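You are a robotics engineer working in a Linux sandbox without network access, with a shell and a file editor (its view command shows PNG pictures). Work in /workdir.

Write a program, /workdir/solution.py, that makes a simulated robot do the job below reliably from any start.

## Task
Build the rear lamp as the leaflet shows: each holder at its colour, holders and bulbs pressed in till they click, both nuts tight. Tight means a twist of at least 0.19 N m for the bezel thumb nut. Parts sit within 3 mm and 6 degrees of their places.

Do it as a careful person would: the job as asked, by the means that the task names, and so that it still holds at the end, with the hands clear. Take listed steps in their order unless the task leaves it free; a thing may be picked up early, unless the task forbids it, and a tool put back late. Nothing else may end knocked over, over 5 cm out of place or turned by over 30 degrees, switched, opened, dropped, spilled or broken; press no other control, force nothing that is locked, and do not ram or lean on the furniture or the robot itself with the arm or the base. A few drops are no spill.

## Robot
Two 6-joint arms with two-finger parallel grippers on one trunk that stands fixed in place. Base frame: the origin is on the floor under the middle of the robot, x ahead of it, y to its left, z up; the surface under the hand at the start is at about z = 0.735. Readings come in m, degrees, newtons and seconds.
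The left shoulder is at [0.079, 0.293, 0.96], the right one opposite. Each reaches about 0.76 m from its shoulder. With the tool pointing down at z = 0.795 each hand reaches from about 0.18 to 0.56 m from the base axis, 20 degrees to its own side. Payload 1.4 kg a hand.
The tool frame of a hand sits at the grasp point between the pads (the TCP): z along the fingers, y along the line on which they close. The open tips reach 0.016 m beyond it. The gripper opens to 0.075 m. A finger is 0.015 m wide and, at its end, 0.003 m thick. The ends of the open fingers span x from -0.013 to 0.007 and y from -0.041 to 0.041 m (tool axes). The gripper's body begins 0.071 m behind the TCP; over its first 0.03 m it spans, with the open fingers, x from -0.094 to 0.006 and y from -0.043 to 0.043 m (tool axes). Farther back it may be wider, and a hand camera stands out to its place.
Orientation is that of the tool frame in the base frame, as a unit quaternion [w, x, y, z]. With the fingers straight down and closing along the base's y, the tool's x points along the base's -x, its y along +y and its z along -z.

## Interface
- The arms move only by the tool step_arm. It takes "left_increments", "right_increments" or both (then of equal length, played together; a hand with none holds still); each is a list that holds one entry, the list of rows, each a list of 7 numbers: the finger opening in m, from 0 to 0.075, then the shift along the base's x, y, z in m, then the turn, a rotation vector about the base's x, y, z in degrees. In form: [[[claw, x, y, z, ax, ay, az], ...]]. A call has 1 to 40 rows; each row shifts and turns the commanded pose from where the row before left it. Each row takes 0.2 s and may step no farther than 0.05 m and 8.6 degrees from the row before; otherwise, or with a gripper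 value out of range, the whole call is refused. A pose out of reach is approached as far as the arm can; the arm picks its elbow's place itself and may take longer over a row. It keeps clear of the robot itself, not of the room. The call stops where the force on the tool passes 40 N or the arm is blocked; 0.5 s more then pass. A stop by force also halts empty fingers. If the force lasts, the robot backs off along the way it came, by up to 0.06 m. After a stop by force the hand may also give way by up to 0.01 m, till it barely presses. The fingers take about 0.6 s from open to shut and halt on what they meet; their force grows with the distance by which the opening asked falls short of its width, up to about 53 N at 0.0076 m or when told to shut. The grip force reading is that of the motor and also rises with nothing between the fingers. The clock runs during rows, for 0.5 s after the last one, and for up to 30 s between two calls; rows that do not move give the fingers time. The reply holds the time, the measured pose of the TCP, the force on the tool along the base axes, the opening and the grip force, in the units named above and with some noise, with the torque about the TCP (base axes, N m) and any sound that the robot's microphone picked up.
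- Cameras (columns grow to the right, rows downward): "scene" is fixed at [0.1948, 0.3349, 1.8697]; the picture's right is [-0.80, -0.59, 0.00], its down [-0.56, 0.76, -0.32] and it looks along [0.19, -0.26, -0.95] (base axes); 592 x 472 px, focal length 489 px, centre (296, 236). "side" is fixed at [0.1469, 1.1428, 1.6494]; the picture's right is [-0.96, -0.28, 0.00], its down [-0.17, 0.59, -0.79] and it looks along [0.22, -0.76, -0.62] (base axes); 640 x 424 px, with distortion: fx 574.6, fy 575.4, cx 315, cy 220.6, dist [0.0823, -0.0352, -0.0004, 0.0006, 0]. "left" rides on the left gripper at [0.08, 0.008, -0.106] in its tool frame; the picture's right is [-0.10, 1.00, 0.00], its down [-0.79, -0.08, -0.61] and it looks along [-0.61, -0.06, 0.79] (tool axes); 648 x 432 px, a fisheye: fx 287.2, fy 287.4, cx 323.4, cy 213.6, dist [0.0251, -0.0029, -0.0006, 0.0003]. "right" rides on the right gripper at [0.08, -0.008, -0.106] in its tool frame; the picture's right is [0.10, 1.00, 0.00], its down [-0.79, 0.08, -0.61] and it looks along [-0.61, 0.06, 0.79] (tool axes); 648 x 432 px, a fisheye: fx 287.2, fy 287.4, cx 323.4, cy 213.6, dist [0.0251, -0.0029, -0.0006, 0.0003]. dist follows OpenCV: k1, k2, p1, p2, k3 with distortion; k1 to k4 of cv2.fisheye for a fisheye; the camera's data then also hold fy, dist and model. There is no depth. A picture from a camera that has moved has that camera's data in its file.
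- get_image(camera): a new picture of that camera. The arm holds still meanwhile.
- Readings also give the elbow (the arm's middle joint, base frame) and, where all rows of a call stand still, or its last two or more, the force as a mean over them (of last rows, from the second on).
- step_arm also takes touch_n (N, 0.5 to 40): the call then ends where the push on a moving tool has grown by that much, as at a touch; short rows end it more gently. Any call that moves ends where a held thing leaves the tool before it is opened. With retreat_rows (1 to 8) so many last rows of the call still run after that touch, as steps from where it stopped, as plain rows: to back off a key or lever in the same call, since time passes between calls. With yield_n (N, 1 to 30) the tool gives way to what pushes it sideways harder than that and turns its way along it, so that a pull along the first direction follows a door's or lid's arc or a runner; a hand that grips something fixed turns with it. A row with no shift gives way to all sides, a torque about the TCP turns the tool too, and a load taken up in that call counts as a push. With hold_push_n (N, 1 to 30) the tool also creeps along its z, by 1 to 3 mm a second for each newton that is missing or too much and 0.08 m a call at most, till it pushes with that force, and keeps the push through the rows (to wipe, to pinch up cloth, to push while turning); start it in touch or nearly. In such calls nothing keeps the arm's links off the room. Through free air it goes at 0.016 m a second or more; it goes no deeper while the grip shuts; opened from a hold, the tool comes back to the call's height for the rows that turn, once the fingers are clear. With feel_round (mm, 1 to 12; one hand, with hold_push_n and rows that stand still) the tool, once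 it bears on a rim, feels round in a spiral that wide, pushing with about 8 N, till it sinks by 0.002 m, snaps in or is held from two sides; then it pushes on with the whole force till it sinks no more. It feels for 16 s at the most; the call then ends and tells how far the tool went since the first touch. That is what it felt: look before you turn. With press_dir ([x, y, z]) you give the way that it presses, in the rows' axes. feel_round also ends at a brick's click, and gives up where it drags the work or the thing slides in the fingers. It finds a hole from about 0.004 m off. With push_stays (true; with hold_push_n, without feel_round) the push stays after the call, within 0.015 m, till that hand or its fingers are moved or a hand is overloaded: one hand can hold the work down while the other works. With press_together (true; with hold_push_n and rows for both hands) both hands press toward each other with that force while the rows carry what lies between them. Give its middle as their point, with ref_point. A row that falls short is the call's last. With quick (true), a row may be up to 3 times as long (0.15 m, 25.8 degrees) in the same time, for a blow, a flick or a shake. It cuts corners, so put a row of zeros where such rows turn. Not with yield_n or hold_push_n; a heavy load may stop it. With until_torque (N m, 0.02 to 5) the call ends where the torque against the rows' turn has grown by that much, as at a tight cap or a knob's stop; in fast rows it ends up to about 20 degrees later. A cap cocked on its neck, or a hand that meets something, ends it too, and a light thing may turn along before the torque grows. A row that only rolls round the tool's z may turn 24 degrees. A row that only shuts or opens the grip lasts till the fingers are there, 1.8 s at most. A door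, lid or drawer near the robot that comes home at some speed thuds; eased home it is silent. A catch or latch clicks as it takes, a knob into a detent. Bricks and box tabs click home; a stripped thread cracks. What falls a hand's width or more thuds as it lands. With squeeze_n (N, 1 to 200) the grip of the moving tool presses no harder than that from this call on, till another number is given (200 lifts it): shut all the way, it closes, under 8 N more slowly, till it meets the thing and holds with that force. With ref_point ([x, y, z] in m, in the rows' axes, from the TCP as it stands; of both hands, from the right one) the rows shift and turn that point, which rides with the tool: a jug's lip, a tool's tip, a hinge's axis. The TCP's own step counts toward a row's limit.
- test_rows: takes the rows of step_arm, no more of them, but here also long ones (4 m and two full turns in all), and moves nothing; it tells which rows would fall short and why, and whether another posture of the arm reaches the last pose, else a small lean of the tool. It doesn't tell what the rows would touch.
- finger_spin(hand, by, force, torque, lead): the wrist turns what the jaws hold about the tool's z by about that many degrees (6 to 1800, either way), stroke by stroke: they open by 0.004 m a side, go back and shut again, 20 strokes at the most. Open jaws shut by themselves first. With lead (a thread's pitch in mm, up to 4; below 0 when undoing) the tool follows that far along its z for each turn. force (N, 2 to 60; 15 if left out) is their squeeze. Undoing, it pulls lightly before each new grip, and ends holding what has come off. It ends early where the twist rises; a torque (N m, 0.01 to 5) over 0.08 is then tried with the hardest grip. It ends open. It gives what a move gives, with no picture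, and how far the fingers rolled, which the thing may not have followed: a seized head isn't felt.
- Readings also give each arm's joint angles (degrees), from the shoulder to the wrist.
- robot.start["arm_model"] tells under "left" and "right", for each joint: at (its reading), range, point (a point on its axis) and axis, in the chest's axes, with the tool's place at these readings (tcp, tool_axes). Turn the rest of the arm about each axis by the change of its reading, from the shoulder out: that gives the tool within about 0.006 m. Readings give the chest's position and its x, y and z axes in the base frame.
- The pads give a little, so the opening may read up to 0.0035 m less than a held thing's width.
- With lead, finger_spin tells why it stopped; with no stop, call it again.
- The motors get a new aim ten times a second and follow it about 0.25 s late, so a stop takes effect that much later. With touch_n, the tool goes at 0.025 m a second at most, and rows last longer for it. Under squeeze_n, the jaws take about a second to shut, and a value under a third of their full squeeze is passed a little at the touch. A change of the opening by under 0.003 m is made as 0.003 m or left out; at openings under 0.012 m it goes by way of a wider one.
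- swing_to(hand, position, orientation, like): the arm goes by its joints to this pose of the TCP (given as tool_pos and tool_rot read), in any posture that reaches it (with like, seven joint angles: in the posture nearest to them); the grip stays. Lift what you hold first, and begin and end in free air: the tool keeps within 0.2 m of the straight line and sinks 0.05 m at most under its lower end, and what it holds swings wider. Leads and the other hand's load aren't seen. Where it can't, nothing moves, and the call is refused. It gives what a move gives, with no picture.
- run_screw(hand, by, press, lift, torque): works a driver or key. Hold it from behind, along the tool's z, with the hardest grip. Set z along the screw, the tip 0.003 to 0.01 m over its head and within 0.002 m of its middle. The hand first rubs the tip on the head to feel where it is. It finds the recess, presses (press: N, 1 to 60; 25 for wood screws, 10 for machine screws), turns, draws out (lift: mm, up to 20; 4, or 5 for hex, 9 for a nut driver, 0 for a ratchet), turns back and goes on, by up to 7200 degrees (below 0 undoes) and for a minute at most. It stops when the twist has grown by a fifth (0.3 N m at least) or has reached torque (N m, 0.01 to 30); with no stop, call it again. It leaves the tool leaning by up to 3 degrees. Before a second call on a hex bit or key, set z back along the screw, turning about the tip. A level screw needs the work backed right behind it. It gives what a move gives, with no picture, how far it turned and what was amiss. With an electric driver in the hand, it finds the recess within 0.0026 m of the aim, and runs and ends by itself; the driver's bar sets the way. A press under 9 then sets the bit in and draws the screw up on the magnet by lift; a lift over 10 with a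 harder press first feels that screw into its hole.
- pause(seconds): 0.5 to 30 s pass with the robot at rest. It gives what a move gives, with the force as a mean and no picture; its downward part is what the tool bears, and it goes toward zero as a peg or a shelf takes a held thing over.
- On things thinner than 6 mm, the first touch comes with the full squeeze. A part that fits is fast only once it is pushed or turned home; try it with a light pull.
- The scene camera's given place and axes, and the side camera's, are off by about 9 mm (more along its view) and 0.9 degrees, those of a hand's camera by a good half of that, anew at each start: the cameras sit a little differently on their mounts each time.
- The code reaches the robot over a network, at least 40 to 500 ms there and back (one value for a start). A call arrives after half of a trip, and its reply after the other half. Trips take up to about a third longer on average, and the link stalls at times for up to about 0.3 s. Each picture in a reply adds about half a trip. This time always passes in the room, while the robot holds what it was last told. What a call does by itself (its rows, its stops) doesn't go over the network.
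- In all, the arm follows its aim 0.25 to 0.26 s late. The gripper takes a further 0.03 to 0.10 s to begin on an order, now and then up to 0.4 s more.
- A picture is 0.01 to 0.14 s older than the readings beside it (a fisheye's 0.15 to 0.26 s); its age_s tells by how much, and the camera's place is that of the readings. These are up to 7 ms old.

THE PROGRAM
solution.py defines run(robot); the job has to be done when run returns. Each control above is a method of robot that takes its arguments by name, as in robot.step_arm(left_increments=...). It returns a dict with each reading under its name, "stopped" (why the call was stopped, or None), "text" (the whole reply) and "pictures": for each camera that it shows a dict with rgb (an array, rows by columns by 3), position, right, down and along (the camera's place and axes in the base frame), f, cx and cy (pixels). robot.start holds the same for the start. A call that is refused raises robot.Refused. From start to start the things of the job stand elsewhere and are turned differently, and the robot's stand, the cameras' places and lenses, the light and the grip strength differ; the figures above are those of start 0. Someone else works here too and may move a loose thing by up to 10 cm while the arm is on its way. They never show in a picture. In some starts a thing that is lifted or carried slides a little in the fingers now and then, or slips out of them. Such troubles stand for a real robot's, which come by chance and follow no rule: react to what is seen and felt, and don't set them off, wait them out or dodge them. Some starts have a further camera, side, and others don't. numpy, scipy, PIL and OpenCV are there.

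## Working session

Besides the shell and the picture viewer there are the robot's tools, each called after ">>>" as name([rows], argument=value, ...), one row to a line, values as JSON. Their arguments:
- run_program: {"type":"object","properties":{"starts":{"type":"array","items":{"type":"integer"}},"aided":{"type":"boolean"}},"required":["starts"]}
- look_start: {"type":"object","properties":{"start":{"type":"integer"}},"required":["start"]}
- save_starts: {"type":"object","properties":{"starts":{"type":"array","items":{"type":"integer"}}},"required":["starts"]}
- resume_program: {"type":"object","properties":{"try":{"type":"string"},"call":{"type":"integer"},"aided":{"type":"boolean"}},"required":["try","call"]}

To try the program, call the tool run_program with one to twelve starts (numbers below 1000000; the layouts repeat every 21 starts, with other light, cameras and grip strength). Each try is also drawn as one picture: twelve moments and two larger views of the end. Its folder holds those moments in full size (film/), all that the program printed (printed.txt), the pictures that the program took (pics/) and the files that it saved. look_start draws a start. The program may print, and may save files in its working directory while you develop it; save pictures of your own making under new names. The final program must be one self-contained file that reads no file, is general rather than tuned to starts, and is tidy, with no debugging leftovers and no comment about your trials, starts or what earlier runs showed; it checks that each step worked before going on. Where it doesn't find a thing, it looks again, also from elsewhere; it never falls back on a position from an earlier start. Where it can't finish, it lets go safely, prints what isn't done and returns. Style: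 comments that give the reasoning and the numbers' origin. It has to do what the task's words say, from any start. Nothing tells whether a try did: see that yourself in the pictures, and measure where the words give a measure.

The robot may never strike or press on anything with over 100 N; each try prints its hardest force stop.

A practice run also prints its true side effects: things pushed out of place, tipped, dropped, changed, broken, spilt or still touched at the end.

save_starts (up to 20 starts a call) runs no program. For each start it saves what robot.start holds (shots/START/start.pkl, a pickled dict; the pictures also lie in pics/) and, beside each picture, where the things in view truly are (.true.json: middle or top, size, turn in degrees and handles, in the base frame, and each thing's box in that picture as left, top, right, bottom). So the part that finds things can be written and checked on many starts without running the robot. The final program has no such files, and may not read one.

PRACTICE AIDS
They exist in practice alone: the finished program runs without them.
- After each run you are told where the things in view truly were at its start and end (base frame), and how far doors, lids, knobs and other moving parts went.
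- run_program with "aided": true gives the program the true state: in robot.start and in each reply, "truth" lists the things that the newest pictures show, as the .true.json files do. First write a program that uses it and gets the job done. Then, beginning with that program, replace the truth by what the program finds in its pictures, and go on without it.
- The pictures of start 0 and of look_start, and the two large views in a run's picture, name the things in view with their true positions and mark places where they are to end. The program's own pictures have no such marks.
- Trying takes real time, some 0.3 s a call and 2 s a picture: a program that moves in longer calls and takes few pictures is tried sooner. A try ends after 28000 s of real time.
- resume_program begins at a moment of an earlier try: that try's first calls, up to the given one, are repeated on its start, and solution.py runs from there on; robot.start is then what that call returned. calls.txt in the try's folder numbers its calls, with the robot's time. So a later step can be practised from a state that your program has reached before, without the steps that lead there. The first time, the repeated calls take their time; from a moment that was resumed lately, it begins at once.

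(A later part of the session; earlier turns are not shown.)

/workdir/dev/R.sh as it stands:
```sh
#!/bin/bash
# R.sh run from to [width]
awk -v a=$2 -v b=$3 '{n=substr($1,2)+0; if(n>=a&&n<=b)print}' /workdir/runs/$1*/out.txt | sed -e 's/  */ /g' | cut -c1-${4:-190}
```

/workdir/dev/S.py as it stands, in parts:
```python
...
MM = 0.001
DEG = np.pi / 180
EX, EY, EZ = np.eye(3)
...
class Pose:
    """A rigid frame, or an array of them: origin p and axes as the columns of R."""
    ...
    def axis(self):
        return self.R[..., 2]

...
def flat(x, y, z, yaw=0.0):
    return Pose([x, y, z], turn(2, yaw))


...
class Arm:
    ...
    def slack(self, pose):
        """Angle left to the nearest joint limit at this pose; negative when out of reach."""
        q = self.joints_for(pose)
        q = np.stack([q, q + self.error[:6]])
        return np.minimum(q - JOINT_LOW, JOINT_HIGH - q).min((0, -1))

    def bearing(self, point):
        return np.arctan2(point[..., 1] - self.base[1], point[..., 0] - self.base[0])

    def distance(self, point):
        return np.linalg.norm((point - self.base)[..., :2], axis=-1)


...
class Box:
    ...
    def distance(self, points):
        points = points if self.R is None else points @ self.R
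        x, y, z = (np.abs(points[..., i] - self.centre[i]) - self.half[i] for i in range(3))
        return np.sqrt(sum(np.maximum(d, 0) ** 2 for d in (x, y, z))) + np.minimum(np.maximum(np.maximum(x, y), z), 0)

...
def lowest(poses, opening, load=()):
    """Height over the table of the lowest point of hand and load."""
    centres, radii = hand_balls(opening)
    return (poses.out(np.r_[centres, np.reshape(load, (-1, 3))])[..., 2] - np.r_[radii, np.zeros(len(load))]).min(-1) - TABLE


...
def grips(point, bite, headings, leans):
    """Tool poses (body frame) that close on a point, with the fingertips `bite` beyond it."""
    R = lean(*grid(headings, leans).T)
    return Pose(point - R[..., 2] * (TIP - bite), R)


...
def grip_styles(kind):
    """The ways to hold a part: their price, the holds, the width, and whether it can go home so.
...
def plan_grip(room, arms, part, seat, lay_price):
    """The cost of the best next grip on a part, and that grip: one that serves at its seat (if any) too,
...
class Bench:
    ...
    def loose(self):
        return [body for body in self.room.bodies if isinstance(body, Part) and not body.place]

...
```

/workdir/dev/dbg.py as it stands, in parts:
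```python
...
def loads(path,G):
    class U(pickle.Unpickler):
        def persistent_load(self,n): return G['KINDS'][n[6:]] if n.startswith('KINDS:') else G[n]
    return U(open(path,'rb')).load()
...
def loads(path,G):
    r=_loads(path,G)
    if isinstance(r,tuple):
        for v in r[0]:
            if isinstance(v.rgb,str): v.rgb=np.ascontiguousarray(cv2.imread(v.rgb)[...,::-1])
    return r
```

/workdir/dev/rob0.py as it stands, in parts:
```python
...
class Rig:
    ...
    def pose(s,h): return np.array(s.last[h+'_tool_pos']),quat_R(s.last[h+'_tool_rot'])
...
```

View /workdir/runs/036_start230/film.png

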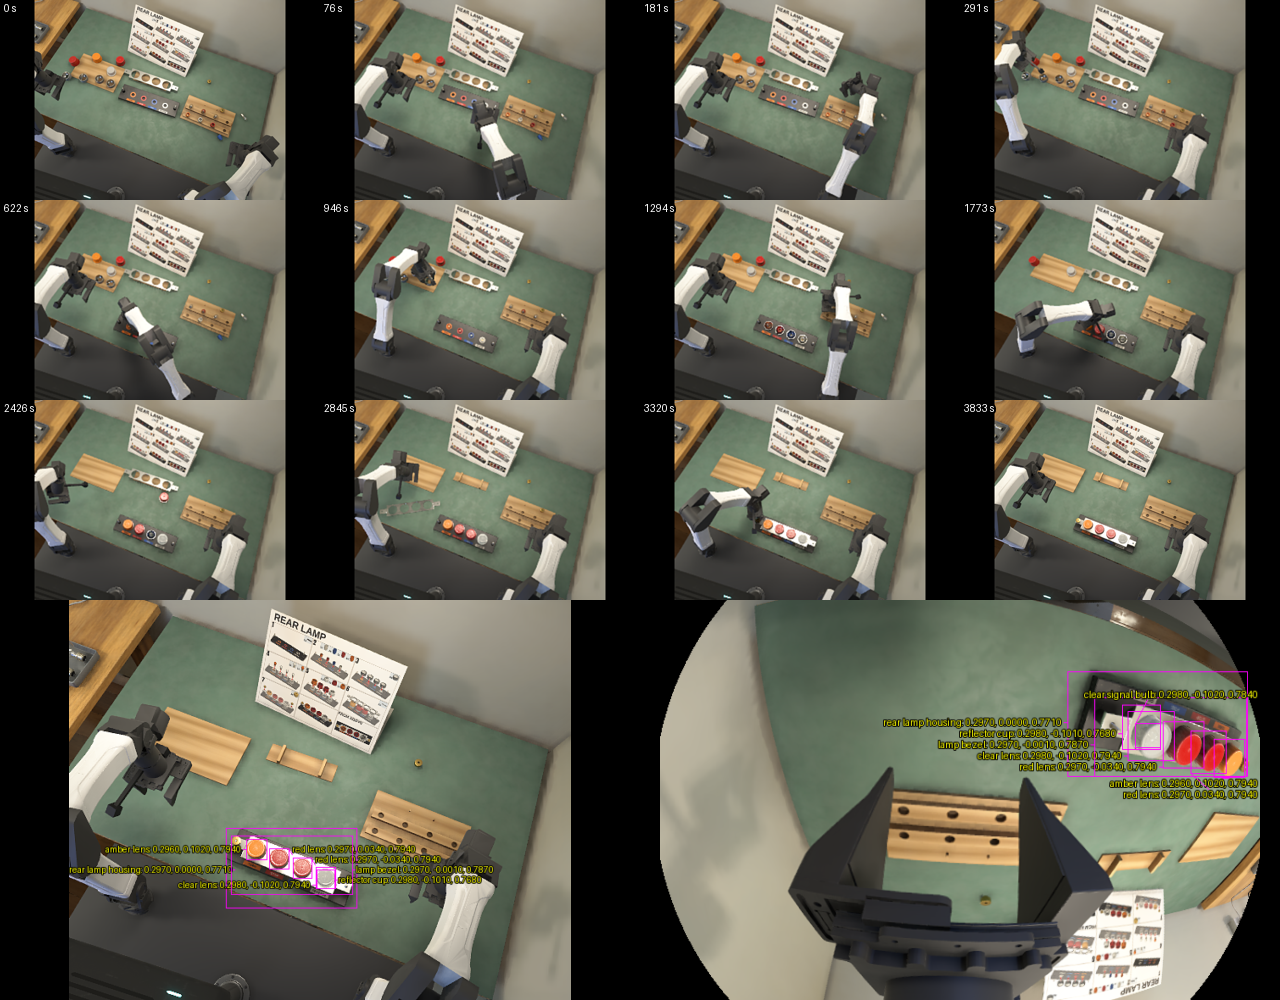

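```bash
cd /workdir && dev/R.sh 036_start230 1660 1730 | head -70; cat dev/b6.py; cat src/p7_plan*
```

```text
[1661] regrip 23.40 [ 0.69 0.88 -0.52 0.27 -0.02 2.22] 0.31
[1661] twist [ 0.69 0.88 -0.52 0.02 -0.4 167.22] [-0.09, -0.14, 0.31] [1.4 1.2 2.6] 3333.80
[1662] tighten 0.13
[1663] tighten 0.26
[1664] tighten 0.31
[1665] tighten 0.40
[1666] tighten 0.39
[1667] tighten 0.38
[1668] push 54.94 0 -> [ 0.08 0.05 0.04 0.47 0.02 -0.13] [-0.08 3.19 2.69] 
[1671] sight q [-24.15 15.44 118.59 47.96 1.44 54.97] 0.77 123 drift [-0.01 -0. 0.21 -0.03 0.04 0.01] moved in tool [-0.89 -0.15 -0.32 0.03 -0.14 0.08]
[1671] SEAT ('nut', 'brass') -162 1 [ 0.47 0.05 0.25 0.49 -2.09 0.05] 0.76
[1671] checkpoint 18 ('nut', 'brass') t=3348.7 real=6724 cpu=273 rss=466
[1680] found brass nut [ 757.99 -241.7 743.49] tilt 0.12 merit 0.92 [0.44 0.04 0.23]
[1680] TROUBLE the fingers cannot get at the brass nut
[1680] at take:2405 < put_in:2429 < work:2699
[1694] plate 6 0.77 [300.25 -3.11 735. ] -90.05 [0.37 0.34 0.23 0.15 0.1 0.24]
[1694] SEAT ('nut', 'brass') -162 6 [ 0.68 0.24 -1.28 -1.11 -0.45 -0.07] 0.74
[1714] found brass nut [ 757.5 -241.64 743.34] tilt 0.20 merit 0.96 [-0.49 0.06 -0.15]
[1714] checkpoint 18 ('nut', 'brass') t=3427.3 real=6783 cpu=279 rss=466
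[1722] found brass nut [ 758.28 -241.63 743.18] tilt 0.10 merit 0.95 [ 0.77 0.01 -0.16]
[1722] TROUBLE the fingers cannot get at the brass nut
[1722] at take:2405 < put_in:2429 < work:2699
import S,dbg,sys,pickle,time
from S import *
S.log=print
job=dbg.loads('/workdir/runs/035_start229/ck/1373.pkl',vars(S))
room=job.room;room.shunned=[];arms=list(job.arms.values());arm=arms[1]
part=[p for p in job.loose() if p.sort[0]=='nut'][0]
seat=job.housing.pose@flat(.162,0,part.kind.seat)
t=time.time();c,g=plan_grip(room,arms,part,seat,7);print(c,time.time()-t)
for price,holds,width,final in grip_styles(part.kind):
    cost,op=taking(room,arm,part,holds,width);cost=cost.reshape(-1,len(LEANS))
    print(price,[(round(l/DEG),round(float(c),1)) for l,c in zip(LEANS,cost.min(0)) if np.isfinite(c)])
if g:
    c,pur,pl=plan_place(room,arm,part,g,seat,relay_spot(room,arms,arm,part,seat),7);print(c,pur,pl.p,np.arccos(pl.axis[2])/DEG,np.arccos(-(pl@g.hold).axis[2])/DEG)
job=dbg.loads('/workdir/runs/035_start224/ck/198.pkl',vars(S));print([str(p) for p in job.loose() if teeters(p,job.furniture())])
# ----------------------------------------------------------------------------------------------
# Planning: what the hand would touch, ways through the room, places to look from, and grips
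# ----------------------------------------------------------------------------------------------

TIP = FINGER[1, 2]


def hand_balls(opening):
    """Centres (tool frame) and radii of balls that cover the hand, as measured by touching the table
    at many leans. The margin that they include grows from nothing at the fingertips to a few mm."""
    balls = []
    for z in (15.5, 13, 9, 4, -1, -6, -12, -19, -27, -36, -46, -58):
        back = np.interp(-z, [-15.5, -13.7, 41.2, 66], [-5.5, -6.7, -54.6, -77])
        thick = np.interp(-z, [-15.5, 11.8, 53.2, 66], [2.7, 7.5, 24.8, 30])
        radius, step = np.interp(-z, [-6, 6, 50], [0, 1, 4]), np.interp(-z, [-6, 50], [4.5, 12])
        balls += [(x, side * (opening / 2 / MM + y), z, radius) for side in (-1, 1)
                  for x in np.linspace(back, 6.7, int((6.7 - back) / step) + 2) for y in np.linspace(0, thick, int(thick / 12) + 2)]
    balls += [(x, y, -78 - x / 14, 21) for x, y in grid(np.linspace(-84, -6, 5), np.linspace(-38, 38, 5))]
    balls += [(x, y, -108, 32) for x, y in grid([-68, -20], [-26, 26])]
    balls += [(84, y, -116, 20) for y in (-16, 0, 16)] + [(50, 0, -125, 20), (22, 0, -125, 20)]       # camera and its stalk
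    balls += [(-44, 0, -160, 55)]                                                                   # wrist
    balls = np.array(balls) * MM
    return balls[:, :3], balls[:, 3]


class Room:
    """Everything that the arms have to keep clear of."""
    DECK_EDGE, DECK_TOP = 0.17, 0.87          # the robot's own deck juts over the table's front edge
    TRUNK_EDGE, TRUNK_TOP = 0.14, 1.02        # nearer to its trunk, test_rows refuses poses

    def __init__(self, bodies=(), ends=(-0.55, 0.55), shunned=()):
        self.bodies, self.ends = list(bodies), np.array(ends)
        self.shunned = list(shunned)          # tool poses at which the present step has gone wrong

    def others(self, *without):
        return [body for body in self.bodies if body not in without]

    def distance(self, points, without=(), reach=15 * MM):
        x, y, z = np.moveaxis(points, -1, 0)
        walls = np.minimum(y - self.ends[0], self.ends[1] + 0.03 - y)
        robot = np.minimum(np.maximum(x - self.DECK_EDGE, z - self.DECK_TOP), np.maximum(x - self.TRUNK_EDGE, z - self.TRUNK_TOP))
        return np.minimum(np.minimum(walls, robot), room_distance(points, self.others(*without), reach))

    def clearance(self, arm, poses, opening, load=(), without=()):
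        """How near hand, forearm and load (points in the tool frame) come to anything at each pose."""
        centres, radii = hand_balls(opening)
        joints = arm.chain(arm.joints_for(poses))[1]
        points = np.concatenate([poses.out(np.r_[centres, np.reshape(load, (-1, 3))]), joints[:, 2:4], joints[:, 2:4].mean(1, keepdims=True)], 1)
        radii = np.r_[radii, np.zeros(len(load)), [0.055] * 3]
        return np.minimum((self.distance(points, without, radii + 20 * MM) - radii).min(-1), 20 * MM)

    def strain(self, arm, poses, opening, without=()):
        """What speaks against each pose (about 1 for a small flaw): little clearance, a joint
        near its limit, a leaning tool. Infinite where it is out of reach or something is in the way."""
        slack, tilt, side = arm.slack(poses) / DEG, np.arccos(np.clip(-poses.axis[:, 2], -1, 1)) / DEG, np.abs(poses.R[:, 2, 1])
        cost = np.where((slack > 0) & (tilt < 66) & (side < 0.67), np.maximum(2 - slack / 7, 0) ** 2 + (tilt / 45) ** 2 + 3 * side, np.inf)
        for pose in self.shunned:
            cost += 4 * (np.linalg.norm(poses.p - pose.p, axis=1) < 0.06) * np.exp(-np.sum((poses.R - pose.R) ** 2, (1, 2)) / 0.2)
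        some = np.isfinite(cost)
        if some.any():
            cost[some] += tightness(self.clearance(arm, poses[some], opening, without=without))
        return cost


def tightness(gap):
    return np.where(gap > -1 * MM, np.maximum(2 - gap / (2 * MM), 0) ** 2, np.inf)


def cramped(poses):
    """What speaks against pressing at these poses: a press is commanded some 30 mm beyond its pose,
    and the robot does not follow a command that comes near its own body."""
    centres, radii = hand_balls(0.02)
    return np.maximum(4 - ((poses.out(centres)[..., 0] - radii).min(-1) - Room.DECK_EDGE) / (12 * MM), 0) ** 2


def lowest(poses, opening, load=()):
    """Height over the table of the lowest point of hand and load."""
    centres, radii = hand_balls(opening)
    return (poses.out(np.r_[centres, np.reshape(load, (-1, 3))])[..., 2] - np.r_[radii, np.zeros(len(load))]).min(-1) - TABLE


def stack(poses):
    return Pose([pose.p for pose in poses], [pose.R for pose in poses])


OVER_PARTS = 65 * MM            # clears every loose part, also one that has been moved unseen
HIGH_POSTURES = np.array([[20, 95, 65], [35, 72, 73], [20, 82, 78]]) * DEG      # the tool upright, 0.18 to 0.24 m over the table


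def route(room, arm, start, goal, opening, load=()):
    """Poses that lead clear from start to goal: up, across, and down, as low as will do. Going up, the
    hand may draw in to stay within reach, but comes no nearer to anything than it is at that end.
    It crosses with a good margin, if need be by way of a high, upright pose."""
    ends = stack([start, goal])
    low, tight = lowest(ends, opening, load), np.minimum(room.clearance(arm, ends, opening, load) - 2 * MM, 15 * MM)
    yaw, *_, roll = arm.joints_for(ends).mean(0)
    vias = [[]] + [[arm.true_pose(np.r_[yaw, pitches, 0, roll])] for pitches in HIGH_POSTURES]

    @cache
    def margin(a, b, floor):
        q = arm.joints_for(stack([a, b]))
        leg = arm.true_pose(np.linspace(*q, int(np.ptp(q, axis=0).max() / (2 * DEG)) + 4))
        return room.clearance(arm, leg, opening, load).min() if lowest(leg, opening, load).min() > floor else -np.inf

    @cache
    def raised(k, rise, pull):
        pose = ends[k].shifted(EZ * max(OVER_PARTS + rise - low[k], 0) + unit((arm.base - ends.p[k]) * [1, 1, 0]) * pull)
        return pose, margin(ends[k], pose, -np.inf) if arm.slack(pose) > min(0, arm.slack(ends[k]) - 1e-3) else -np.inf

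    def above(k, rise, need):
        return next((pose for pose, gap in (raised(k, rise, pull) for pull in (0, 0.015, 0.03, 0.06, 0.12)) if gap > min(need, tight[k])), None)

    rises = (0, 0.03, 0.06, 0.1, 0.15)
    for need in (15 * MM, 8 * MM, 3 * MM):
        for first, last, via in sorted(grid(rises, rises, range(len(vias))), key=lambda way: way @ [1, 1, 0.1]):
            stops = [above(0, first, need), *vias[int(via)], above(1, last, need)]
            if all(stops) and all(margin(a, b, OVER_PARTS - 10 * MM) > need for a, b in zip(stops, stops[1:])):
                if need < 15 * MM: log("narrow way", need / MM)   #D
                return [pose for pose in stops if np.linalg.norm(pose.p - ends.p, axis=1).min() > 0.5 * MM] + [goal]
    raise NoWay("there is no clear way for the arm")


def viewpoints(room, arm, point, count, seen_from=()):
    """Tool poses from which the camera sees the point from near by, and from other sides than
    those it has been seen from."""
    heading, tilt, sight, distance = grid(arm.bearing(point) + span(100 * DEG, 25 * DEG), np.arange(-20, 56, 15) * DEG,
                                          np.array([10, 24, 42]) * DEG, [0.18, 0.21, 0.26]).T
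    R = lean(heading, tilt)
    toward = -(R @ turn(1, -sight))[..., 2]                # sight: angle from the fingers' direction, away from the camera
    poses = Pose(point + toward * distance[:, None] - R @ RECKONED_MOUNT[arm.hand].p, R)
    cost = distance / 0.05 + (sight > 0.6) + np.abs(heading - arm.bearing(point)) * 0.4 + np.maximum(0.75 - toward[:, 2], 0) * 10
    usable = (arm.slack(poses) > 12 * DEG) & (lowest(poses, WIDE) > OVER_PARTS + 5 * MM)
    if usable.any():
        usable[usable] = room.clearance(arm, poses[usable], WIDE) > 18 * MM
    sameness = lambda direction: 5 * np.exp(-(angle_between(toward, direction) / (30 * DEG)) ** 2)
    cost, chosen = np.where(usable, cost, np.inf) + sum(sameness(eye - point) for eye in seen_from), []
    while len(chosen) < count and np.isfinite(cost.min()):
        chosen.append(cost.argmin())
        cost += sameness(toward[chosen[-1]])
        cost[chosen[-1]] = np.inf
    return [poses[k] for k in sorted(chosen, key=lambda k: heading[k])]


def way_out(pose):
    """The direction, as near upward as can be, in which open fingers slide off what is between them."""
    return unit(EZ - pose.R[..., 1] * pose.R[..., 2, 1, None])


def grips(point, bite, headings, leans):
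    """Tool poses (body frame) that close on a point, with the fingertips `bite` beyond it."""
    R = lean(*grid(headings, leans).T)
    return Pose(point - R[..., 2] * (TIP - bite), R)


def taking(room, arm, body, holds, width):
    """The cost of taking the body with each of the holds, and the opening to come with."""
    poses, options = body.pose @ holds, []
    for play, price in ((11 * MM, 0), (7 * MM, 0.7), (4 * MM, 2.5)):
        options.append(room.strain(arm, poses, min(width + play, WIDE)) + price)
    cost, some = np.min(options, 0), np.isfinite(np.min(options, 0))
    if some.any():
        askew = body.shape.distance(holds[some].out(hand_balls(width + 2 * MM)[0])).min(-1) < 0      # on a wider part of it
        cost[some] += np.where(askew, np.inf, tightness(room.clearance(arm, poses[some], width, without=[body]) + 2 * MM))
    return cost, np.minimum(width + np.array([11, 7, 4])[np.argmin(options, 0)] * MM, WIDE)


def way_is_clear(room, arm, pose, opening, without=()):
    """Whether the hand can come down to this pose, no nearer to anything than it is at the end."""
    poses = stack([pose.shifted(way_out(pose) * rise * MM) for rise in (0, 4, 8, 13, 19, 26, 34, 43, 55)])
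    gap = room.clearance(arm, poses, opening, without=without)
    return gap.min() > min(gap[0], 3 * MM) - 1 * MM and arm.slack(poses).min() > -1e-9


def placing(room, arm, places, hold, width, without=(), extra=0):
    """The best of the places (poses of the body) for a hand with this hold, and its cost."""
    poses = places @ hold
    cost = room.strain(arm, poses, min(width + LET_GO, WIDE), without) + extra
    for k in np.argsort(cost)[:6]:
        if np.isfinite(cost[k]) and way_is_clear(room, arm, poses[k], min(width + LET_GO, WIDE), without):
            return cost[k], places[k]
    return np.inf, None


LET_GO = 8 * MM                 # by this much the fingers open to leave a part
SPINS = np.arange(-180, 180, 15) * DEG


def spun(pose):
    """A round part's pose, turned every way about its axis."""
    return pose @ Pose(np.zeros((len(SPINS), 3)), turn(2, SPINS))


def free_spot(room, arms, without=()):
    """A bare place on the table that these arms reach easily, away from where the lamp is built."""
    spots = grid(np.arange(0.25, 0.5, 0.015), span(0.48, 0.015), [TABLE + 0.005])
    spots = spots[~within(spots, (0, 0.39), (-0.23, 0.23))]
    free = np.min([body.distance(spots) for body in room.others(*without)] + [spots[:, 1] - room.ends[0] - 0.08], 0)
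    far = np.max([np.abs(arm.distance(spots) - 0.31) for arm in arms], 0)
    return spots[np.argmin(np.maximum(0.09 - free, 0) ** 2 * 4 + far ** 2 + (free < 0.04))] - EZ * 0.005


class Grip:
    """How a hand takes a body: the tool's pose in the body's frame, the body's width there, and the
    opening to come with. `final` tells whether a part can go into the lamp in this grip."""

    def __init__(self, hand, hold, width, opening, final=False):
        self.hand, self.hold, self.width, self.opening, self.final = hand, hold, width, opening, final


# The most that the tool may lean while a part goes home: presses need the force in line with the
# wrist, and a nut is turned about the tool's z. A bulb can also be stood loosely in its holder.
MOST_LEAN = {"holder": 11 * DEG, "bulb": 11 * DEG, "cup": 46 * DEG, "lens": 46 * DEG, "nut": 0.1 * DEG}


def can_finish(arm, kind, seat):
    """Whether the arm reaches a seat with the tool upright; for a nut, all through the wrist's strokes."""
    slack = arm.slack(spun(seat) @ grips(EZ * kind.grips[0], kind.bite, [0], [0])[0])
    return np.mean(slack > 5 * DEG) > (0.55 if kind.name == "nut" else 0)


NUT_OPENING = 36 * MM


def stroke_round(arm, kind, stud):
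    """Upright tool poses round a nut, clockwise in steps of 7.5 degrees, as far as the arm can roll."""
    angles = arm.bearing(stud) - span(90 * DEG, 7.5 * DEG)
    poses = Pose(np.tile(stud, (len(angles), 1)), turn(2, angles)) @ grips(EZ * kind.grips[0], kind.bite, [0], [0])[0]
    return [poses[k] for k in np.nonzero(arm.slack(poses) > 8 * DEG)[0]]


def relay_spot(room, arms, arm, part, seat):
    """Where this arm can set a part down for the arm that will finish with it."""
    able = [other for other in arms if seat and can_finish(other, part.kind, seat)] or [arm]
    return free_spot(room, [arm, arm if arm in able else able[0]], [part])


LEANS = np.arange(-180, 180, 5) * DEG


def grip_styles(kind):
    """The ways to hold a part: their price, the holds, the width, and whether it can go home so.
    The last two are by its ends, for a part that has rolled against something, and by its very top
    with the hand leaning as far as it can, for one that stands at the end of the arm's reach."""
    headings, top = np.arange(0, 360, 10) * DEG, kind.grips[0] if kind.shape is BULB else kind.length - 4 * MM
    for price, height, bite in [(0, kind.grips[0], kind.bite), (1, kind.grips[0], 3 * MM)] + [(1.5, z, 4.5 * MM) for z in kind.grips[1:]]:
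        yield price, grips(EZ * height, bite, headings, LEANS), kind.width_at(height), height == kind.grips[0]
    yield 1.5, Pose(kind.middle, turn(1, -np.pi / 2)) @ grips(np.zeros(3), 4.5 * MM, [np.pi / 2, -np.pi / 2], LEANS), kind.length, False
    yield 20, grips(EZ * top, 1 * MM, headings, np.linspace(30, 65, len(LEANS)) * DEG), kind.width_at(top), False


def plan_grip(room, arms, part, seat, lay_price):
    """The cost of the best next grip on a part, and that grip: one that serves at its seat (if any) too,
    else one that brings it to a bare place on the table, standing if it can, to be taken anew."""
    least, best = np.inf, None
    part.pose = Pose(part.pose.p, turn(2, np.arctan2(*part.pose.axis[1::-1])) @ turn(1, np.arccos(np.clip(part.pose.axis[2], -1, 1))))
    for arm in sorted(arms, key=lambda arm: arm.distance(part.pose.p)):
        spot = relay_spot(room, arms, arm, part, seat)
        for price, holds, width, final in grip_styles(part.kind):
            if price >= least:
                continue
            cost, opening = taking(room, arm, part, holds, width)
            cost = (cost + price).reshape(-1, len(LEANS))
            for j in np.argsort(cost.min(0)):
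                usable = [i * len(LEANS) + j for i in np.argsort(cost[:, j])[:4] if cost[i, j] < least]
                k = next((k for k in usable if way_is_clear(room, arm, part.pose @ holds[k], opening[k])), None)
                if k is not None:
                    grip = Grip(arm.hand, holds[k], width, opening[k], final and bool(seat))
                    total = cost.flat[k] + plan_place(room, arm, part, grip, seat, spot, lay_price, least - cost.flat[k])[0]
                    if total < least:
                        least, best = total, grip
    if best: log("grip", part, best.hand, "cost", least, "tilt", np.arccos(-(part.pose @ best.hold).axis[2]) / DEG, "width", best.width / MM, "opening", best.opening / MM)   #D
    return least, best


def upright_grip(room, arms, part):
    """The best grip straight down on a part that stands in the lamp."""
    kind, options = part.kind, []
    holds = grips(EZ * kind.grips[0], kind.bite, SPINS, [0])
    for arm in [arm for arm in arms if can_finish(arm, kind, part.pose)]:
        cost, opening = taking(room, arm, part, holds, kind.width)
        cost += cramped(part.pose @ holds)
        options += [(cost[k], Grip(arm.hand, holds[k], kind.width, opening[k], True)) for k in np.argsort(cost)[:6]
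                    if np.isfinite(cost[k]) and way_is_clear(room, arm, part.pose @ holds[k], opening[k])]
    if not options:
        raise Trouble(f"the fingers cannot get at the {part}")
    return min(options, key=lambda option: option[0])[1]


def in_the_way(room, arms, part, seat, lay_price, cost):
    """A loose neighbour that is better taken away first, if the best grip beside it costs this much."""
    near = [body for body in room.others(part) if isinstance(body, Part) and not body.place and np.linalg.norm(body.middle - part.middle) < 0.22]
    least, grip = plan_grip(Room(room.others(*near), room.ends, room.shunned), arms, part, seat, lay_price) if near and cost > 7 else (np.inf, None)
    if least + 7 < cost:
        centres, radii = hand_balls(grip.opening)
        gap = lambda body: (body.distance((part.pose @ grip.hold).out(centres)) - radii).min()
        for body in sorted([body for body in near if gap(body) < 8 * MM], key=gap):
            if least + plan_grip(room, arms, body, None, 3)[0] + 4 < cost:
                return body
    return None


def teeters(part, furniture):
    """Whether a part lies so near the edge of the rack or the board that a jolt may send it rolling."""
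    below = np.r_[part.middle[:2], TABLE + 5 * MM] + np.outer([-6 * MM, 6 * MM], unit(np.cross(part.pose.axis, EZ)))
    return abs(part.pose.axis[2]) < 0.1 and any(np.sum(body.distance(below) < 0) == 1 for body in furniture)


def plan_place(room, arm, part, grip, seat, spot, lay_price, limit=np.inf, leeway=0):
    """Where this grip best brings the part: the cost, the purpose, and the part's pose there."""
    x, y, z = grip.hold.R[:, 1]
    square = Pose(R=turn(2, np.arctan2(x, y + z * z)))      # the closing line along the part's y, unless it is along its axis
    hold, best = square @ grip.hold, (np.inf, None, None)
    for purpose, price, places, extra in destinations(room, arm, part, grip.final, seat, spot, np.arctan2(hold.axis[0], -hold.axis[2]), lay_price, leeway):
        if price < min(limit, best[0]):
            pressed = purpose == "home" and part.kind.name in CLICKING
            cost, place = placing(room, arm, places, hold, grip.width, [part], extra + pressed * cramped(places @ hold))
            if price + cost < best[0]:
                best = price + cost, purpose, place @ square
    return best


def destinations(room, arm, part, final, seat, spot, leaning, lay_price, leeway):
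    """Where a hold with this lean can bring a part: purpose, its price, the poses, their own prices."""
    kind = part.kind
    if final and abs(leaning) < MOST_LEAN[kind.name] + leeway and (kind.name != "nut" or can_finish(arm, kind, seat)):
        roll = wrap(spun(seat).yaw - arm.bearing(seat.p))
        yield "home", abs(leaning), spun(seat), roll ** 2 * (kind.name == "nut")
    elif final and kind.name == "bulb" and abs(leaning) < 66 * DEG:
        yield "loose", 1.5 + (leaning < 0), spun(seat), 0       # leaning backward, the globe hides the holder
    # The hand can lean by some 40 degrees either way before it meets the table, which is hardly enough
    # to stand up a lying part. Let go a little askew, the part rights itself: it would topple at 25.
    for askew in np.array([0, 6, 12]) * DEG if kind.name != "bulb" and abs(leaning) < 66 * DEG else ():
        R = turn(2, SPINS) @ turn(1, np.sign(leaning) * askew)
        yield "stand", 2.5 + 20 * leeway + (askew / (9 * DEG)) ** 2, set_on(kind, spot, R), 0
    for askew in np.array([0, 6, 12] if abs(leaning) > 120 * DEG else [0]) * DEG if abs(leaning) > 25 * DEG else ():
        places = set_on(kind, spot, turn(2, SPINS) @ turn(1, np.sign(leaning) * (kind.lies + askew)))
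        toward = np.arctan2(places.axis[:, 1], places.axis[:, 0]) + np.pi
        after = places.out(EZ[None] * kind.grips[0])[:, 0], lean(toward, 40 * DEG)       # the hold that will stand it up
        after = Pose(after[0] - after[1][..., 2] * (TIP - kind.bite), after[1])
        yield "lay", lay_price + 20 * leeway + (askew / (9 * DEG)) ** 2, places, np.minimum(room.strain(arm, after, kind.width + LET_GO, [part]), 6) - 0.8


def set_on(kind, spot, R):
    """The poses with these axes at which a part touches the table with its middle over the spot."""
    return Pose(spot - R @ kind.middle - EZ * ((kind.skin - kind.middle) @ R[0, 2]).min(), R)


# Holds on the bezel, a plate of 5 mm: across its width, with the fingertips just over what it lies
# on, and through its two middle holes, which lets the hand lean as far as the reach needs.
ACROSS_BEZEL = grips(EZ * 2.5 * MM, 2 * MM, [0, np.pi], np.array([-7, -3, 3]) * DEG)
BY_WEB = grips(EZ * 2.5 * MM, 10 * MM, [np.pi / 2, -np.pi / 2], np.arange(0, 54, 3) * DEG)


def plan_carry(room, arms, body, holds, width, places, extra=0):
    """The best hand, hold and place for carrying a flat body: cost, grip and place."""
    best = np.inf, None, None
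    for arm in arms:
        poses, opening = body.pose @ holds, min(width + 11 * MM, WIDE)
        cost = room.strain(arm, poses.shifted(EZ * 3 * MM), opening, [body])
        for k in np.argsort(cost)[:4]:
            if cost[k] < best[0]:
                lifted = places.shifted(EZ * max(0, -lowest(places[:1] @ holds[k], width)[0]))
                total = cost[k] + room.strain(arm, (lifted @ holds[k]).shifted(EZ * 3 * MM), opening, [body]) + extra
                if total.min() < best[0]:
                    best = total.min(), Grip(arm.hand, holds[k], width, opening), lifted[total.argmin()]
    return best


def bezel_spots(room, arms, bezel):
    """Bare places on the table where the bezel can be taken across its width, and their prices."""
    x, y, yaw = grid(np.arange(0.28, 0.54, 0.02), span(0.44, 0.04), bezel.pose.yaw + span(60 * DEG, 10 * DEG)).T
    places = Pose(np.c_[x, y, np.full(len(x), TABLE)], turn(2, yaw))
    rim = places.out(grid(span(0.176, 0.022), span(0.033, 0.033), [0.005]))
    free = np.min([body.distance(rim).min(1) for body in room.others(bezel)] + [room.distance(rim + EZ * 0.04).min(1)], 0)
    free, keep = np.minimum(free, 25 * MM), np.nonzero(free > 10 * MM)[0]
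    after = np.min([room.strain(arm, (places[keep] @ ACROSS_BEZEL[k]).shifted(EZ * 4 * MM), WIDE, [bezel]) for arm in arms for k in (0, 3)], 0)
    return places[keep[after < 6]], (after + (25 * MM - free[keep]) / (10 * MM))[after < 6]
```

```bash
cd /workdir && grep -E "TROUBLE|   at |FINISH|>>|view slid|AIM OFF|narrow way|clearing" runs/036_start247/out.txt | sed -e 's/head pan, tilt: \[3.1, 56.8\]//' | grep -vE ">> (step_arm|pause|swing_to) *( / )?(heard: (snap|click))?( / )?$" | cut -c1-200 | head -30; ls runs/036_start230/ck | tr '\n' ' '
```

```text
[159] view slid [6. 1. 0.] 0.65 0.29
[159] view slid [9. 1. 0.] 1.27 0.56
[159] view slid [5. 0. 0.] 0.62 0.27
[159] view slid [-4. -4.  0.] 0.59 0.18
[159] view slid [ 5. -3.  0.] 0.53 0.23
[753] view slid [6. 2. 0.] 0.73 0.19
[753] view slid [5. 3. 0.] 0.71 0.17
[864] TROUBLE the amber bulb does not go in
[864]    at insert:2551 < assemble:2466 < put_in:2431 < work:2699
[1022] view slid [7. 0. 0.] 0.70 0.16
[1022] view slid [5. 1. 0.] 0.67 0.25
[1106] view slid [5. 0. 0.] 0.67 0.28
[1106] view slid [8. 2. 0.] 0.48 0.19
[1123] TROUBLE the thing has slipped in the fingers
[1123]    at check_load:2270 < set_down:2287 < put_in:2432 < work:2699
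[1168] view slid [-4. -1.  0.] 0.65 0.31
[1168] view slid [-5.  1.  0.] 0.70 0.33
[1168] view slid [-3. -3.  0.] 0.67 0.30
[1193] TROUBLE the thing has slipped in the fingers
[1193]    at check_load:2270 < take_aim:2449 < line_up:2460 < insert:2535 < assemble:2466 < put_in:2431 < work:2699
[1574] view slid [1. 4. 0.] 0.49 0.16
[1629] view slid [6. 1. 0.] 0.63 0.17
[1769] view slid [4. 3. 0.] 0.68 0.22
[1769] view slid [7. 1. 0.] 0.63 0.15
[1877]    >> step_arm  / stopped in row 14 (right hand): the torque grew by the amount asked; the commanded pose is now the measured one
[1930] FINISH [('check', 'last')] 3620.50 real=7492 cpu=289 rss=365
1084.pkl 1390.pkl 1428.pkl 1516.pkl 1671.pkl 169.pkl 1714.pkl 1756.pkl 1798.pkl 1840.pkl 1882.pkl 1924.pkl 229.pkl 267.pkl 316.pkl 410.pkl 461.pkl 501.pkl 540.pkl 580.pkl 630.pkl 671.pkl 711.pkl 761.pkl 868.pkl 910.pkl 959.pkl 996.pkl 
```

```bash
cd /workdir/dev && cat > c1.py <<'E'
import S,dbg,sys,pickle,time
from S import *
S.log=print
job=dbg.loads('/workdir/runs/036_start230/ck/1714.pkl',vars(S))
room=job.room;room.shunned=[];arms=list(job.arms.values());arm=arms[1]
part=[p for p in job.loose() if p.sort[0]=='nut'][0]
print(part.pose.p,part.pose.axis,part.middle,arm.base,arm.distance(part.pose.p),vars(part.kind).keys(),part.kind.length,part.kind.grips,part.kind.bite,part.kind.width)
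seat=job.housing.pose@flat(.162,0,part.kind.seat)
t=time.time();c,g=plan_grip(room,arms,part,seat,7);print(c,time.time()-t)
for price,holds,width,final in grip_styles(part.kind):
    poses=part.pose@holds
    sl=arm.slack(poses)/DEG;tilt=np.arccos(np.clip(-poses.axis[:,2],-1,1))/DEG
    lo=lowest(poses,width+4*MM)/MM
    ok=lo>-1
    print(price,width,'best slack with table clear',sl[ok].max(),tilt[ok][sl[ok].argmax()], 'best low with slack>0', lo[sl>0].max() if (sl>0).any() else None, tilt[sl>0][lo[sl>0].argmax()] if (sl>0).any() else None)
b=arm.bearing(part.pose.p)
for z in (10,13,16):
  for l in range(30,80,3):
    for bite in (1,-3,-6):
      p=Pose(part.pose.p)@grips(EZ*z*MM,bite*MM,[b],[l*DEG])
      print(f'{z} {l} {bite}: slack {arm.slack(p)[0]/DEG:.1f} low {lowest(p,0.03)[0]/MM:.1f}',end=' | ')
    print()
E
python3 c1.py; cat ../src/p1_arm*
```

```text
[ 0.76 -0.24  0.73] [-0.  0.  1.] [ 0.76 -0.24  0.74] [ 0.06 -0.3   0.96] 0.6999509316713426 dict_keys(['name', 'shape', 'squeeze', 'lies', 'grips', 'bite', 'entry', 'seat', 'stands', 'width', 'length', 'middle', 'skin', 'core', 'outlines']) 0.017 [0.01] 0.0045000000000000005 0.024000003933906555
inf 0.1672956943511963
0 0.024000003933906555 best slack with table clear -15.792750284821286 24.965281168816503 best low with slack>0 -4.775427136769705 55.03572469304336
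1 0.024000003933906555 best slack with table clear -15.792759785239353 24.965281168816503 best low with slack>0 -3.9158287779942347 55.03572469304336
import re
from collections import Counter, namedtuple
from contextlib import suppress
from functools import cache, lru_cache

import cv2
import numpy as np
from scipy import ndimage
from scipy.spatial.transform import Rotation
import sys; sys.path.insert(0, "/workdir/dev"); import dbg; from dbg import log, snap, s6   #D

MM = 0.001
DEG = np.pi / 180
EX, EY, EZ = np.eye(3)
TABLE = 0.735                       # height of the work top (task sheet)
HANDS = ("left", "right")
SIDE = {"left": 1.0, "right": -1.0}


class Trouble(Exception):
    """A step did not work; the caller looks again and retries, or gives up."""


class NoWay(Trouble):
    """No clear way was found for a move, so nothing has moved."""


class Missing(Trouble):
    """A thing was not found anywhere on the table."""


# ----------------------------------------------------------------------------------------------
# Geometry
# ----------------------------------------------------------------------------------------------

def unit(v):
    v = np.asarray(v, float)
    return v / (np.linalg.norm(v, axis=-1, keepdims=True) + 1e-12)


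def turn(axis, angle):
    """Rotation matrices about the x (0), y (1) or z (2) axis, for an array of angles."""
    angle = np.asarray(angle, float)
    R = np.zeros(angle.shape + (3, 3))
    i, j = (axis + 1) % 3, (axis + 2) % 3
    R[..., axis, axis] = 1
    R[..., i, i] = R[..., j, j] = np.cos(angle)
    R[..., j, i] = np.sin(angle)
    R[..., i, j] = -np.sin(angle)
    return R


def expm(v):
    return Rotation.from_rotvec(v).as_matrix()


def logm(R):
    return Rotation.from_matrix(R).as_rotvec()


def swing(a, b):
    """The shortest rotation that takes direction a to direction b."""
    axis = np.cross(a, b)
    if np.linalg.norm(axis) < 1e-9:
        axis = np.cross(a, EX if abs(a[0]) < 0.9 else EY)
    return expm(unit(axis) * angle_between(a, b))


def angle_between(a, b):
    return np.arctan2(np.linalg.norm(np.cross(a, b), axis=-1), np.sum(np.multiply(a, b), -1))


def wrap(angle):
    return (angle + np.pi) % (2 * np.pi) - np.pi


class Pose:
    """A rigid frame, or an array of them: origin p and axes as the columns of R."""

    def __init__(self, p=(0, 0, 0), R=np.eye(3)):
        self.p, self.R = np.array(p, float), np.array(R, float)

    def __matmul__(self, other):
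        return Pose(self.p + (self.R @ other.p[..., None])[..., 0], self.R @ other.R)

    def __getitem__(self, index):
        return Pose(self.p[index], self.R[index])

    def inv(self):
        Rt = np.swapaxes(self.R, -1, -2)
        return Pose(-(Rt @ self.p[..., None])[..., 0], Rt)

    def out(self, points):
        """Points of this frame, in the outer frame."""
        points = np.asarray(points, float) @ np.swapaxes(self.R, -1, -2)
        return points + (self.p if self.p.ndim == 1 else self.p[:, None])

    def into(self, points):
        return (np.asarray(points, float) - self.p) @ self.R

    def shifted(self, shift):
        return Pose(self.p + shift, self.R)

    def nudged(self, step):
        """Shifted by step[:3] and turned about its origin by step[3:], in outer axes."""
        return Pose(self.p + step[:3], expm(step[3:]) @ self.R)

    def minus(self, other):
        return np.r_[self.p - other.p, logm(self.R @ other.R.T)]

    @property
    def axis(self):
        return self.R[..., 2]

    @property
    def yaw(self):
        return np.arctan2(self.R[..., 1, 0], self.R[..., 0, 0])


def flat(x, y, z, yaw=0.0):
    return Pose([x, y, z], turn(2, yaw))


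def grid(*axes):
    """Every combination of the given values, one to a row."""
    return np.stack(np.meshgrid(*axes, indexing="ij"), -1).reshape(-1, len(axes))


def span(half, step):
    n = int(round(half / step))
    return np.arange(-n, n + 1) * step


# ----------------------------------------------------------------------------------------------
# Arm: link lengths and ranges are those of robot.start["arm_model"], turned back to a square
# posture. Both arms use the same signs here: yaw, three pitches, side swing, roll.
# ----------------------------------------------------------------------------------------------

SHOULDER_OUT, UPPER, FORE, FORE_SET, WRIST, HAND, CRANK = 0.02, 0.264, 0.245, 0.06, 0.074, 0.1663, 0.044
FORE_LENGTH, FORE_BEND = np.hypot(FORE, FORE_SET), np.arctan2(FORE_SET, FORE)
JOINT_LOW = np.array([-148, -88, 32, -85, -85, -118]) * DEG    # a straighter elbow no longer follows its command
JOINT_HIGH = np.array([148, 118, 175, 85, 85, 118]) * DEG
DOWN = np.diag([-1.0, 1.0, -1.0])


def lean(heading, tilt):
    """Tool axes with a level closing line. The camera faces `heading`; a positive tilt swings
    the fingers that way and the camera down."""
    return turn(2, heading) @ turn(1, -np.asarray(tilt, float)) @ DOWN


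class Arm:
    """Kinematics of one arm, and the map between what its motors read and where it truly is."""

    # Unknowns of the calibration: six joint zeros, shift and tilt of the shoulder, and the sag
    # of joints 2 to 5 (rad per N m of gravity torque).
    ERROR_MEAN = np.r_[0, 0.5, np.zeros(8), -1.0, 0.05, 0.04, 0.25, 0.27] * DEG
    ERROR_SD = np.r_[np.array([1, 1, 1, 3, 3, 2]) * DEG, [8 * MM] * 3, [0.7 * DEG] * 2,
                     np.array([0.04, 0.04, 0.2, 0.15]) * DEG]
    PLAY = np.array([0, 0, 0, 0.12, 0.12, 0]) * DEG     # gear play, taken up by the hand's weight

    def __init__(self, hand):
        self.hand = hand
        self.base = np.array([0.06, 0.3 * SIDE[hand], 0.96])
        self.error = self.ERROR_MEAN.copy()
        self.table_tint = np.zeros(2)           # the table's colour to this arm's camera

    def chain(self, q):
        """Tool pose, and a point and the direction of each joint axis."""
        q = np.asarray(q, float)
        R1 = turn(2, q[..., 0])
        R2 = R1 @ turn(1, q[..., 1])
        R3 = R2 @ turn(1, q[..., 2] - np.pi / 2)
        R4 = R3 @ turn(1, q[..., 3] - np.pi / 2)
        R5 = R4 @ turn(0, q[..., 4])
        R = R5 @ turn(2, q[..., 5]) @ DOWN
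        shoulder = self.base + R1[..., 0] * SHOULDER_OUT
        elbow = shoulder + R2[..., 2] * UPPER
        wrist = elbow + R3[..., 0] * FORE + R3[..., 2] * FORE_SET
        cross = wrist - R4[..., 2] * WRIST
        tcp = cross + R[..., 0] * CRANK + R[..., 2] * HAND
        points = np.stack([self.base + 0 * tcp, shoulder, elbow, wrist, cross, cross], -2)
        axes = np.stack([R1[..., 2], R1[..., 1], R1[..., 1], R1[..., 1], R4[..., 0], R5[..., 2]], -2)
        return Pose(tcp, R), points, axes

    def forward(self, q):
        return self.chain(q)[0]

    def inverse(self, pose):
        """Joint angles for a tool pose. The last two axes cross in the arm's upright plane,
        which gives the first joint; the rest is a plane two-link problem."""
        w = pose.p - pose.R[..., 0] * CRANK - pose.R[..., 2] * HAND - self.base
        yaw = np.arctan2(w[..., 1], w[..., 0])
        M = turn(2, -yaw) @ pose.R @ DOWN
        pitch = np.arctan2(M[..., 0, 2], M[..., 2, 2])
        r = np.hypot(w[..., 0], w[..., 1]) - SHOULDER_OUT + WRIST * np.sin(pitch)
        z = w[..., 2] + WRIST * np.cos(pitch)
        bend = np.arccos(np.clip((r * r + z * z - UPPER ** 2 - FORE_LENGTH ** 2) / (2 * UPPER * FORE_LENGTH), -1, 0.999))
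        lift = np.arctan2(r, z) - np.arctan2(FORE_LENGTH * np.sin(bend), UPPER + FORE_LENGTH * np.cos(bend))
        elbow = bend + FORE_BEND
        return np.stack([yaw, lift, elbow, pitch + np.pi - lift - elbow,
                         -np.arcsin(np.clip(M[..., 1, 2], -1, 1)), np.arctan2(M[..., 1, 0], M[..., 1, 1])], -1)

    def gravity(self, q):
        """Rough gravity torques (N m); only their shape matters, the calibration scales them."""
        tool, points, axes = self.chain(q)
        middles = [(points[..., j, :] + points[..., j + 1, :]) / 2 for j in (1, 2, 3)]
        middles += [points[..., 4, :] + tool.axis * 0.02, points[..., 4, :] + tool.axis * 0.09 + tool.R[..., 0] * 0.01]
        torque = np.zeros(np.shape(q))
        for link, (middle, kg) in enumerate(zip(middles, (1.2, 0.9, 0.45, 0.4, 0.55)), 1):
            moment = np.cross(middle[..., None, :] - points, -9.81 * kg * EZ)
            torque[..., :link + 1] += np.sum(moment * axes, -1)[..., :link + 1]
        return torque

    def bend(self, q, error):
        torque = self.gravity(q)
        return error[:6] + np.r_[0, error[11:15], 0] * torque + self.PLAY * np.tanh(torque / 0.05)

    def stand(self, error):
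        R = expm(np.r_[error[9:11], 0])
        return Pose(self.base + error[6:9] - R @ self.base, R)

    def true_pose(self, q, error=None):
        """Where the tool is when the motors read q."""
        error = self.error if error is None else error
        return self.stand(error) @ self.forward(q + self.bend(q, error))

    def joints_for(self, pose):
        """The motor readings at which the tool truly is at this pose."""
        q = self.inverse(self.stand(self.error).inv() @ pose)
        return q - self.bend(q - self.error[:6], self.error)

    def slack(self, pose):
        """Angle left to the nearest joint limit at this pose; negative when out of reach."""
        q = self.joints_for(pose)
        q = np.stack([q, q + self.error[:6]])
        return np.minimum(q - JOINT_LOW, JOINT_HIGH - q).min((0, -1))

    def bearing(self, point):
        return np.arctan2(point[..., 1] - self.base[1], point[..., 0] - self.base[0])

    def distance(self, point):
        return np.linalg.norm((point - self.base)[..., :2], axis=-1)

Traceback (most recent call last):
  File "/workdir/dev/c1.py", line 15, in <module>
    print(price,width,'best slack with table clear',sl[ok].max(),tilt[ok][sl[ok].argmax()], 'best low with slack>0', lo[sl>0].max() if (sl>0).any() else None, tilt[sl>0][lo[sl>0].argmax()] if (sl>0).any() else None)
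                                                    ~~~~~~~~~~^^
ValueError: zero-size array to reduction operation maximum which has no identity
```

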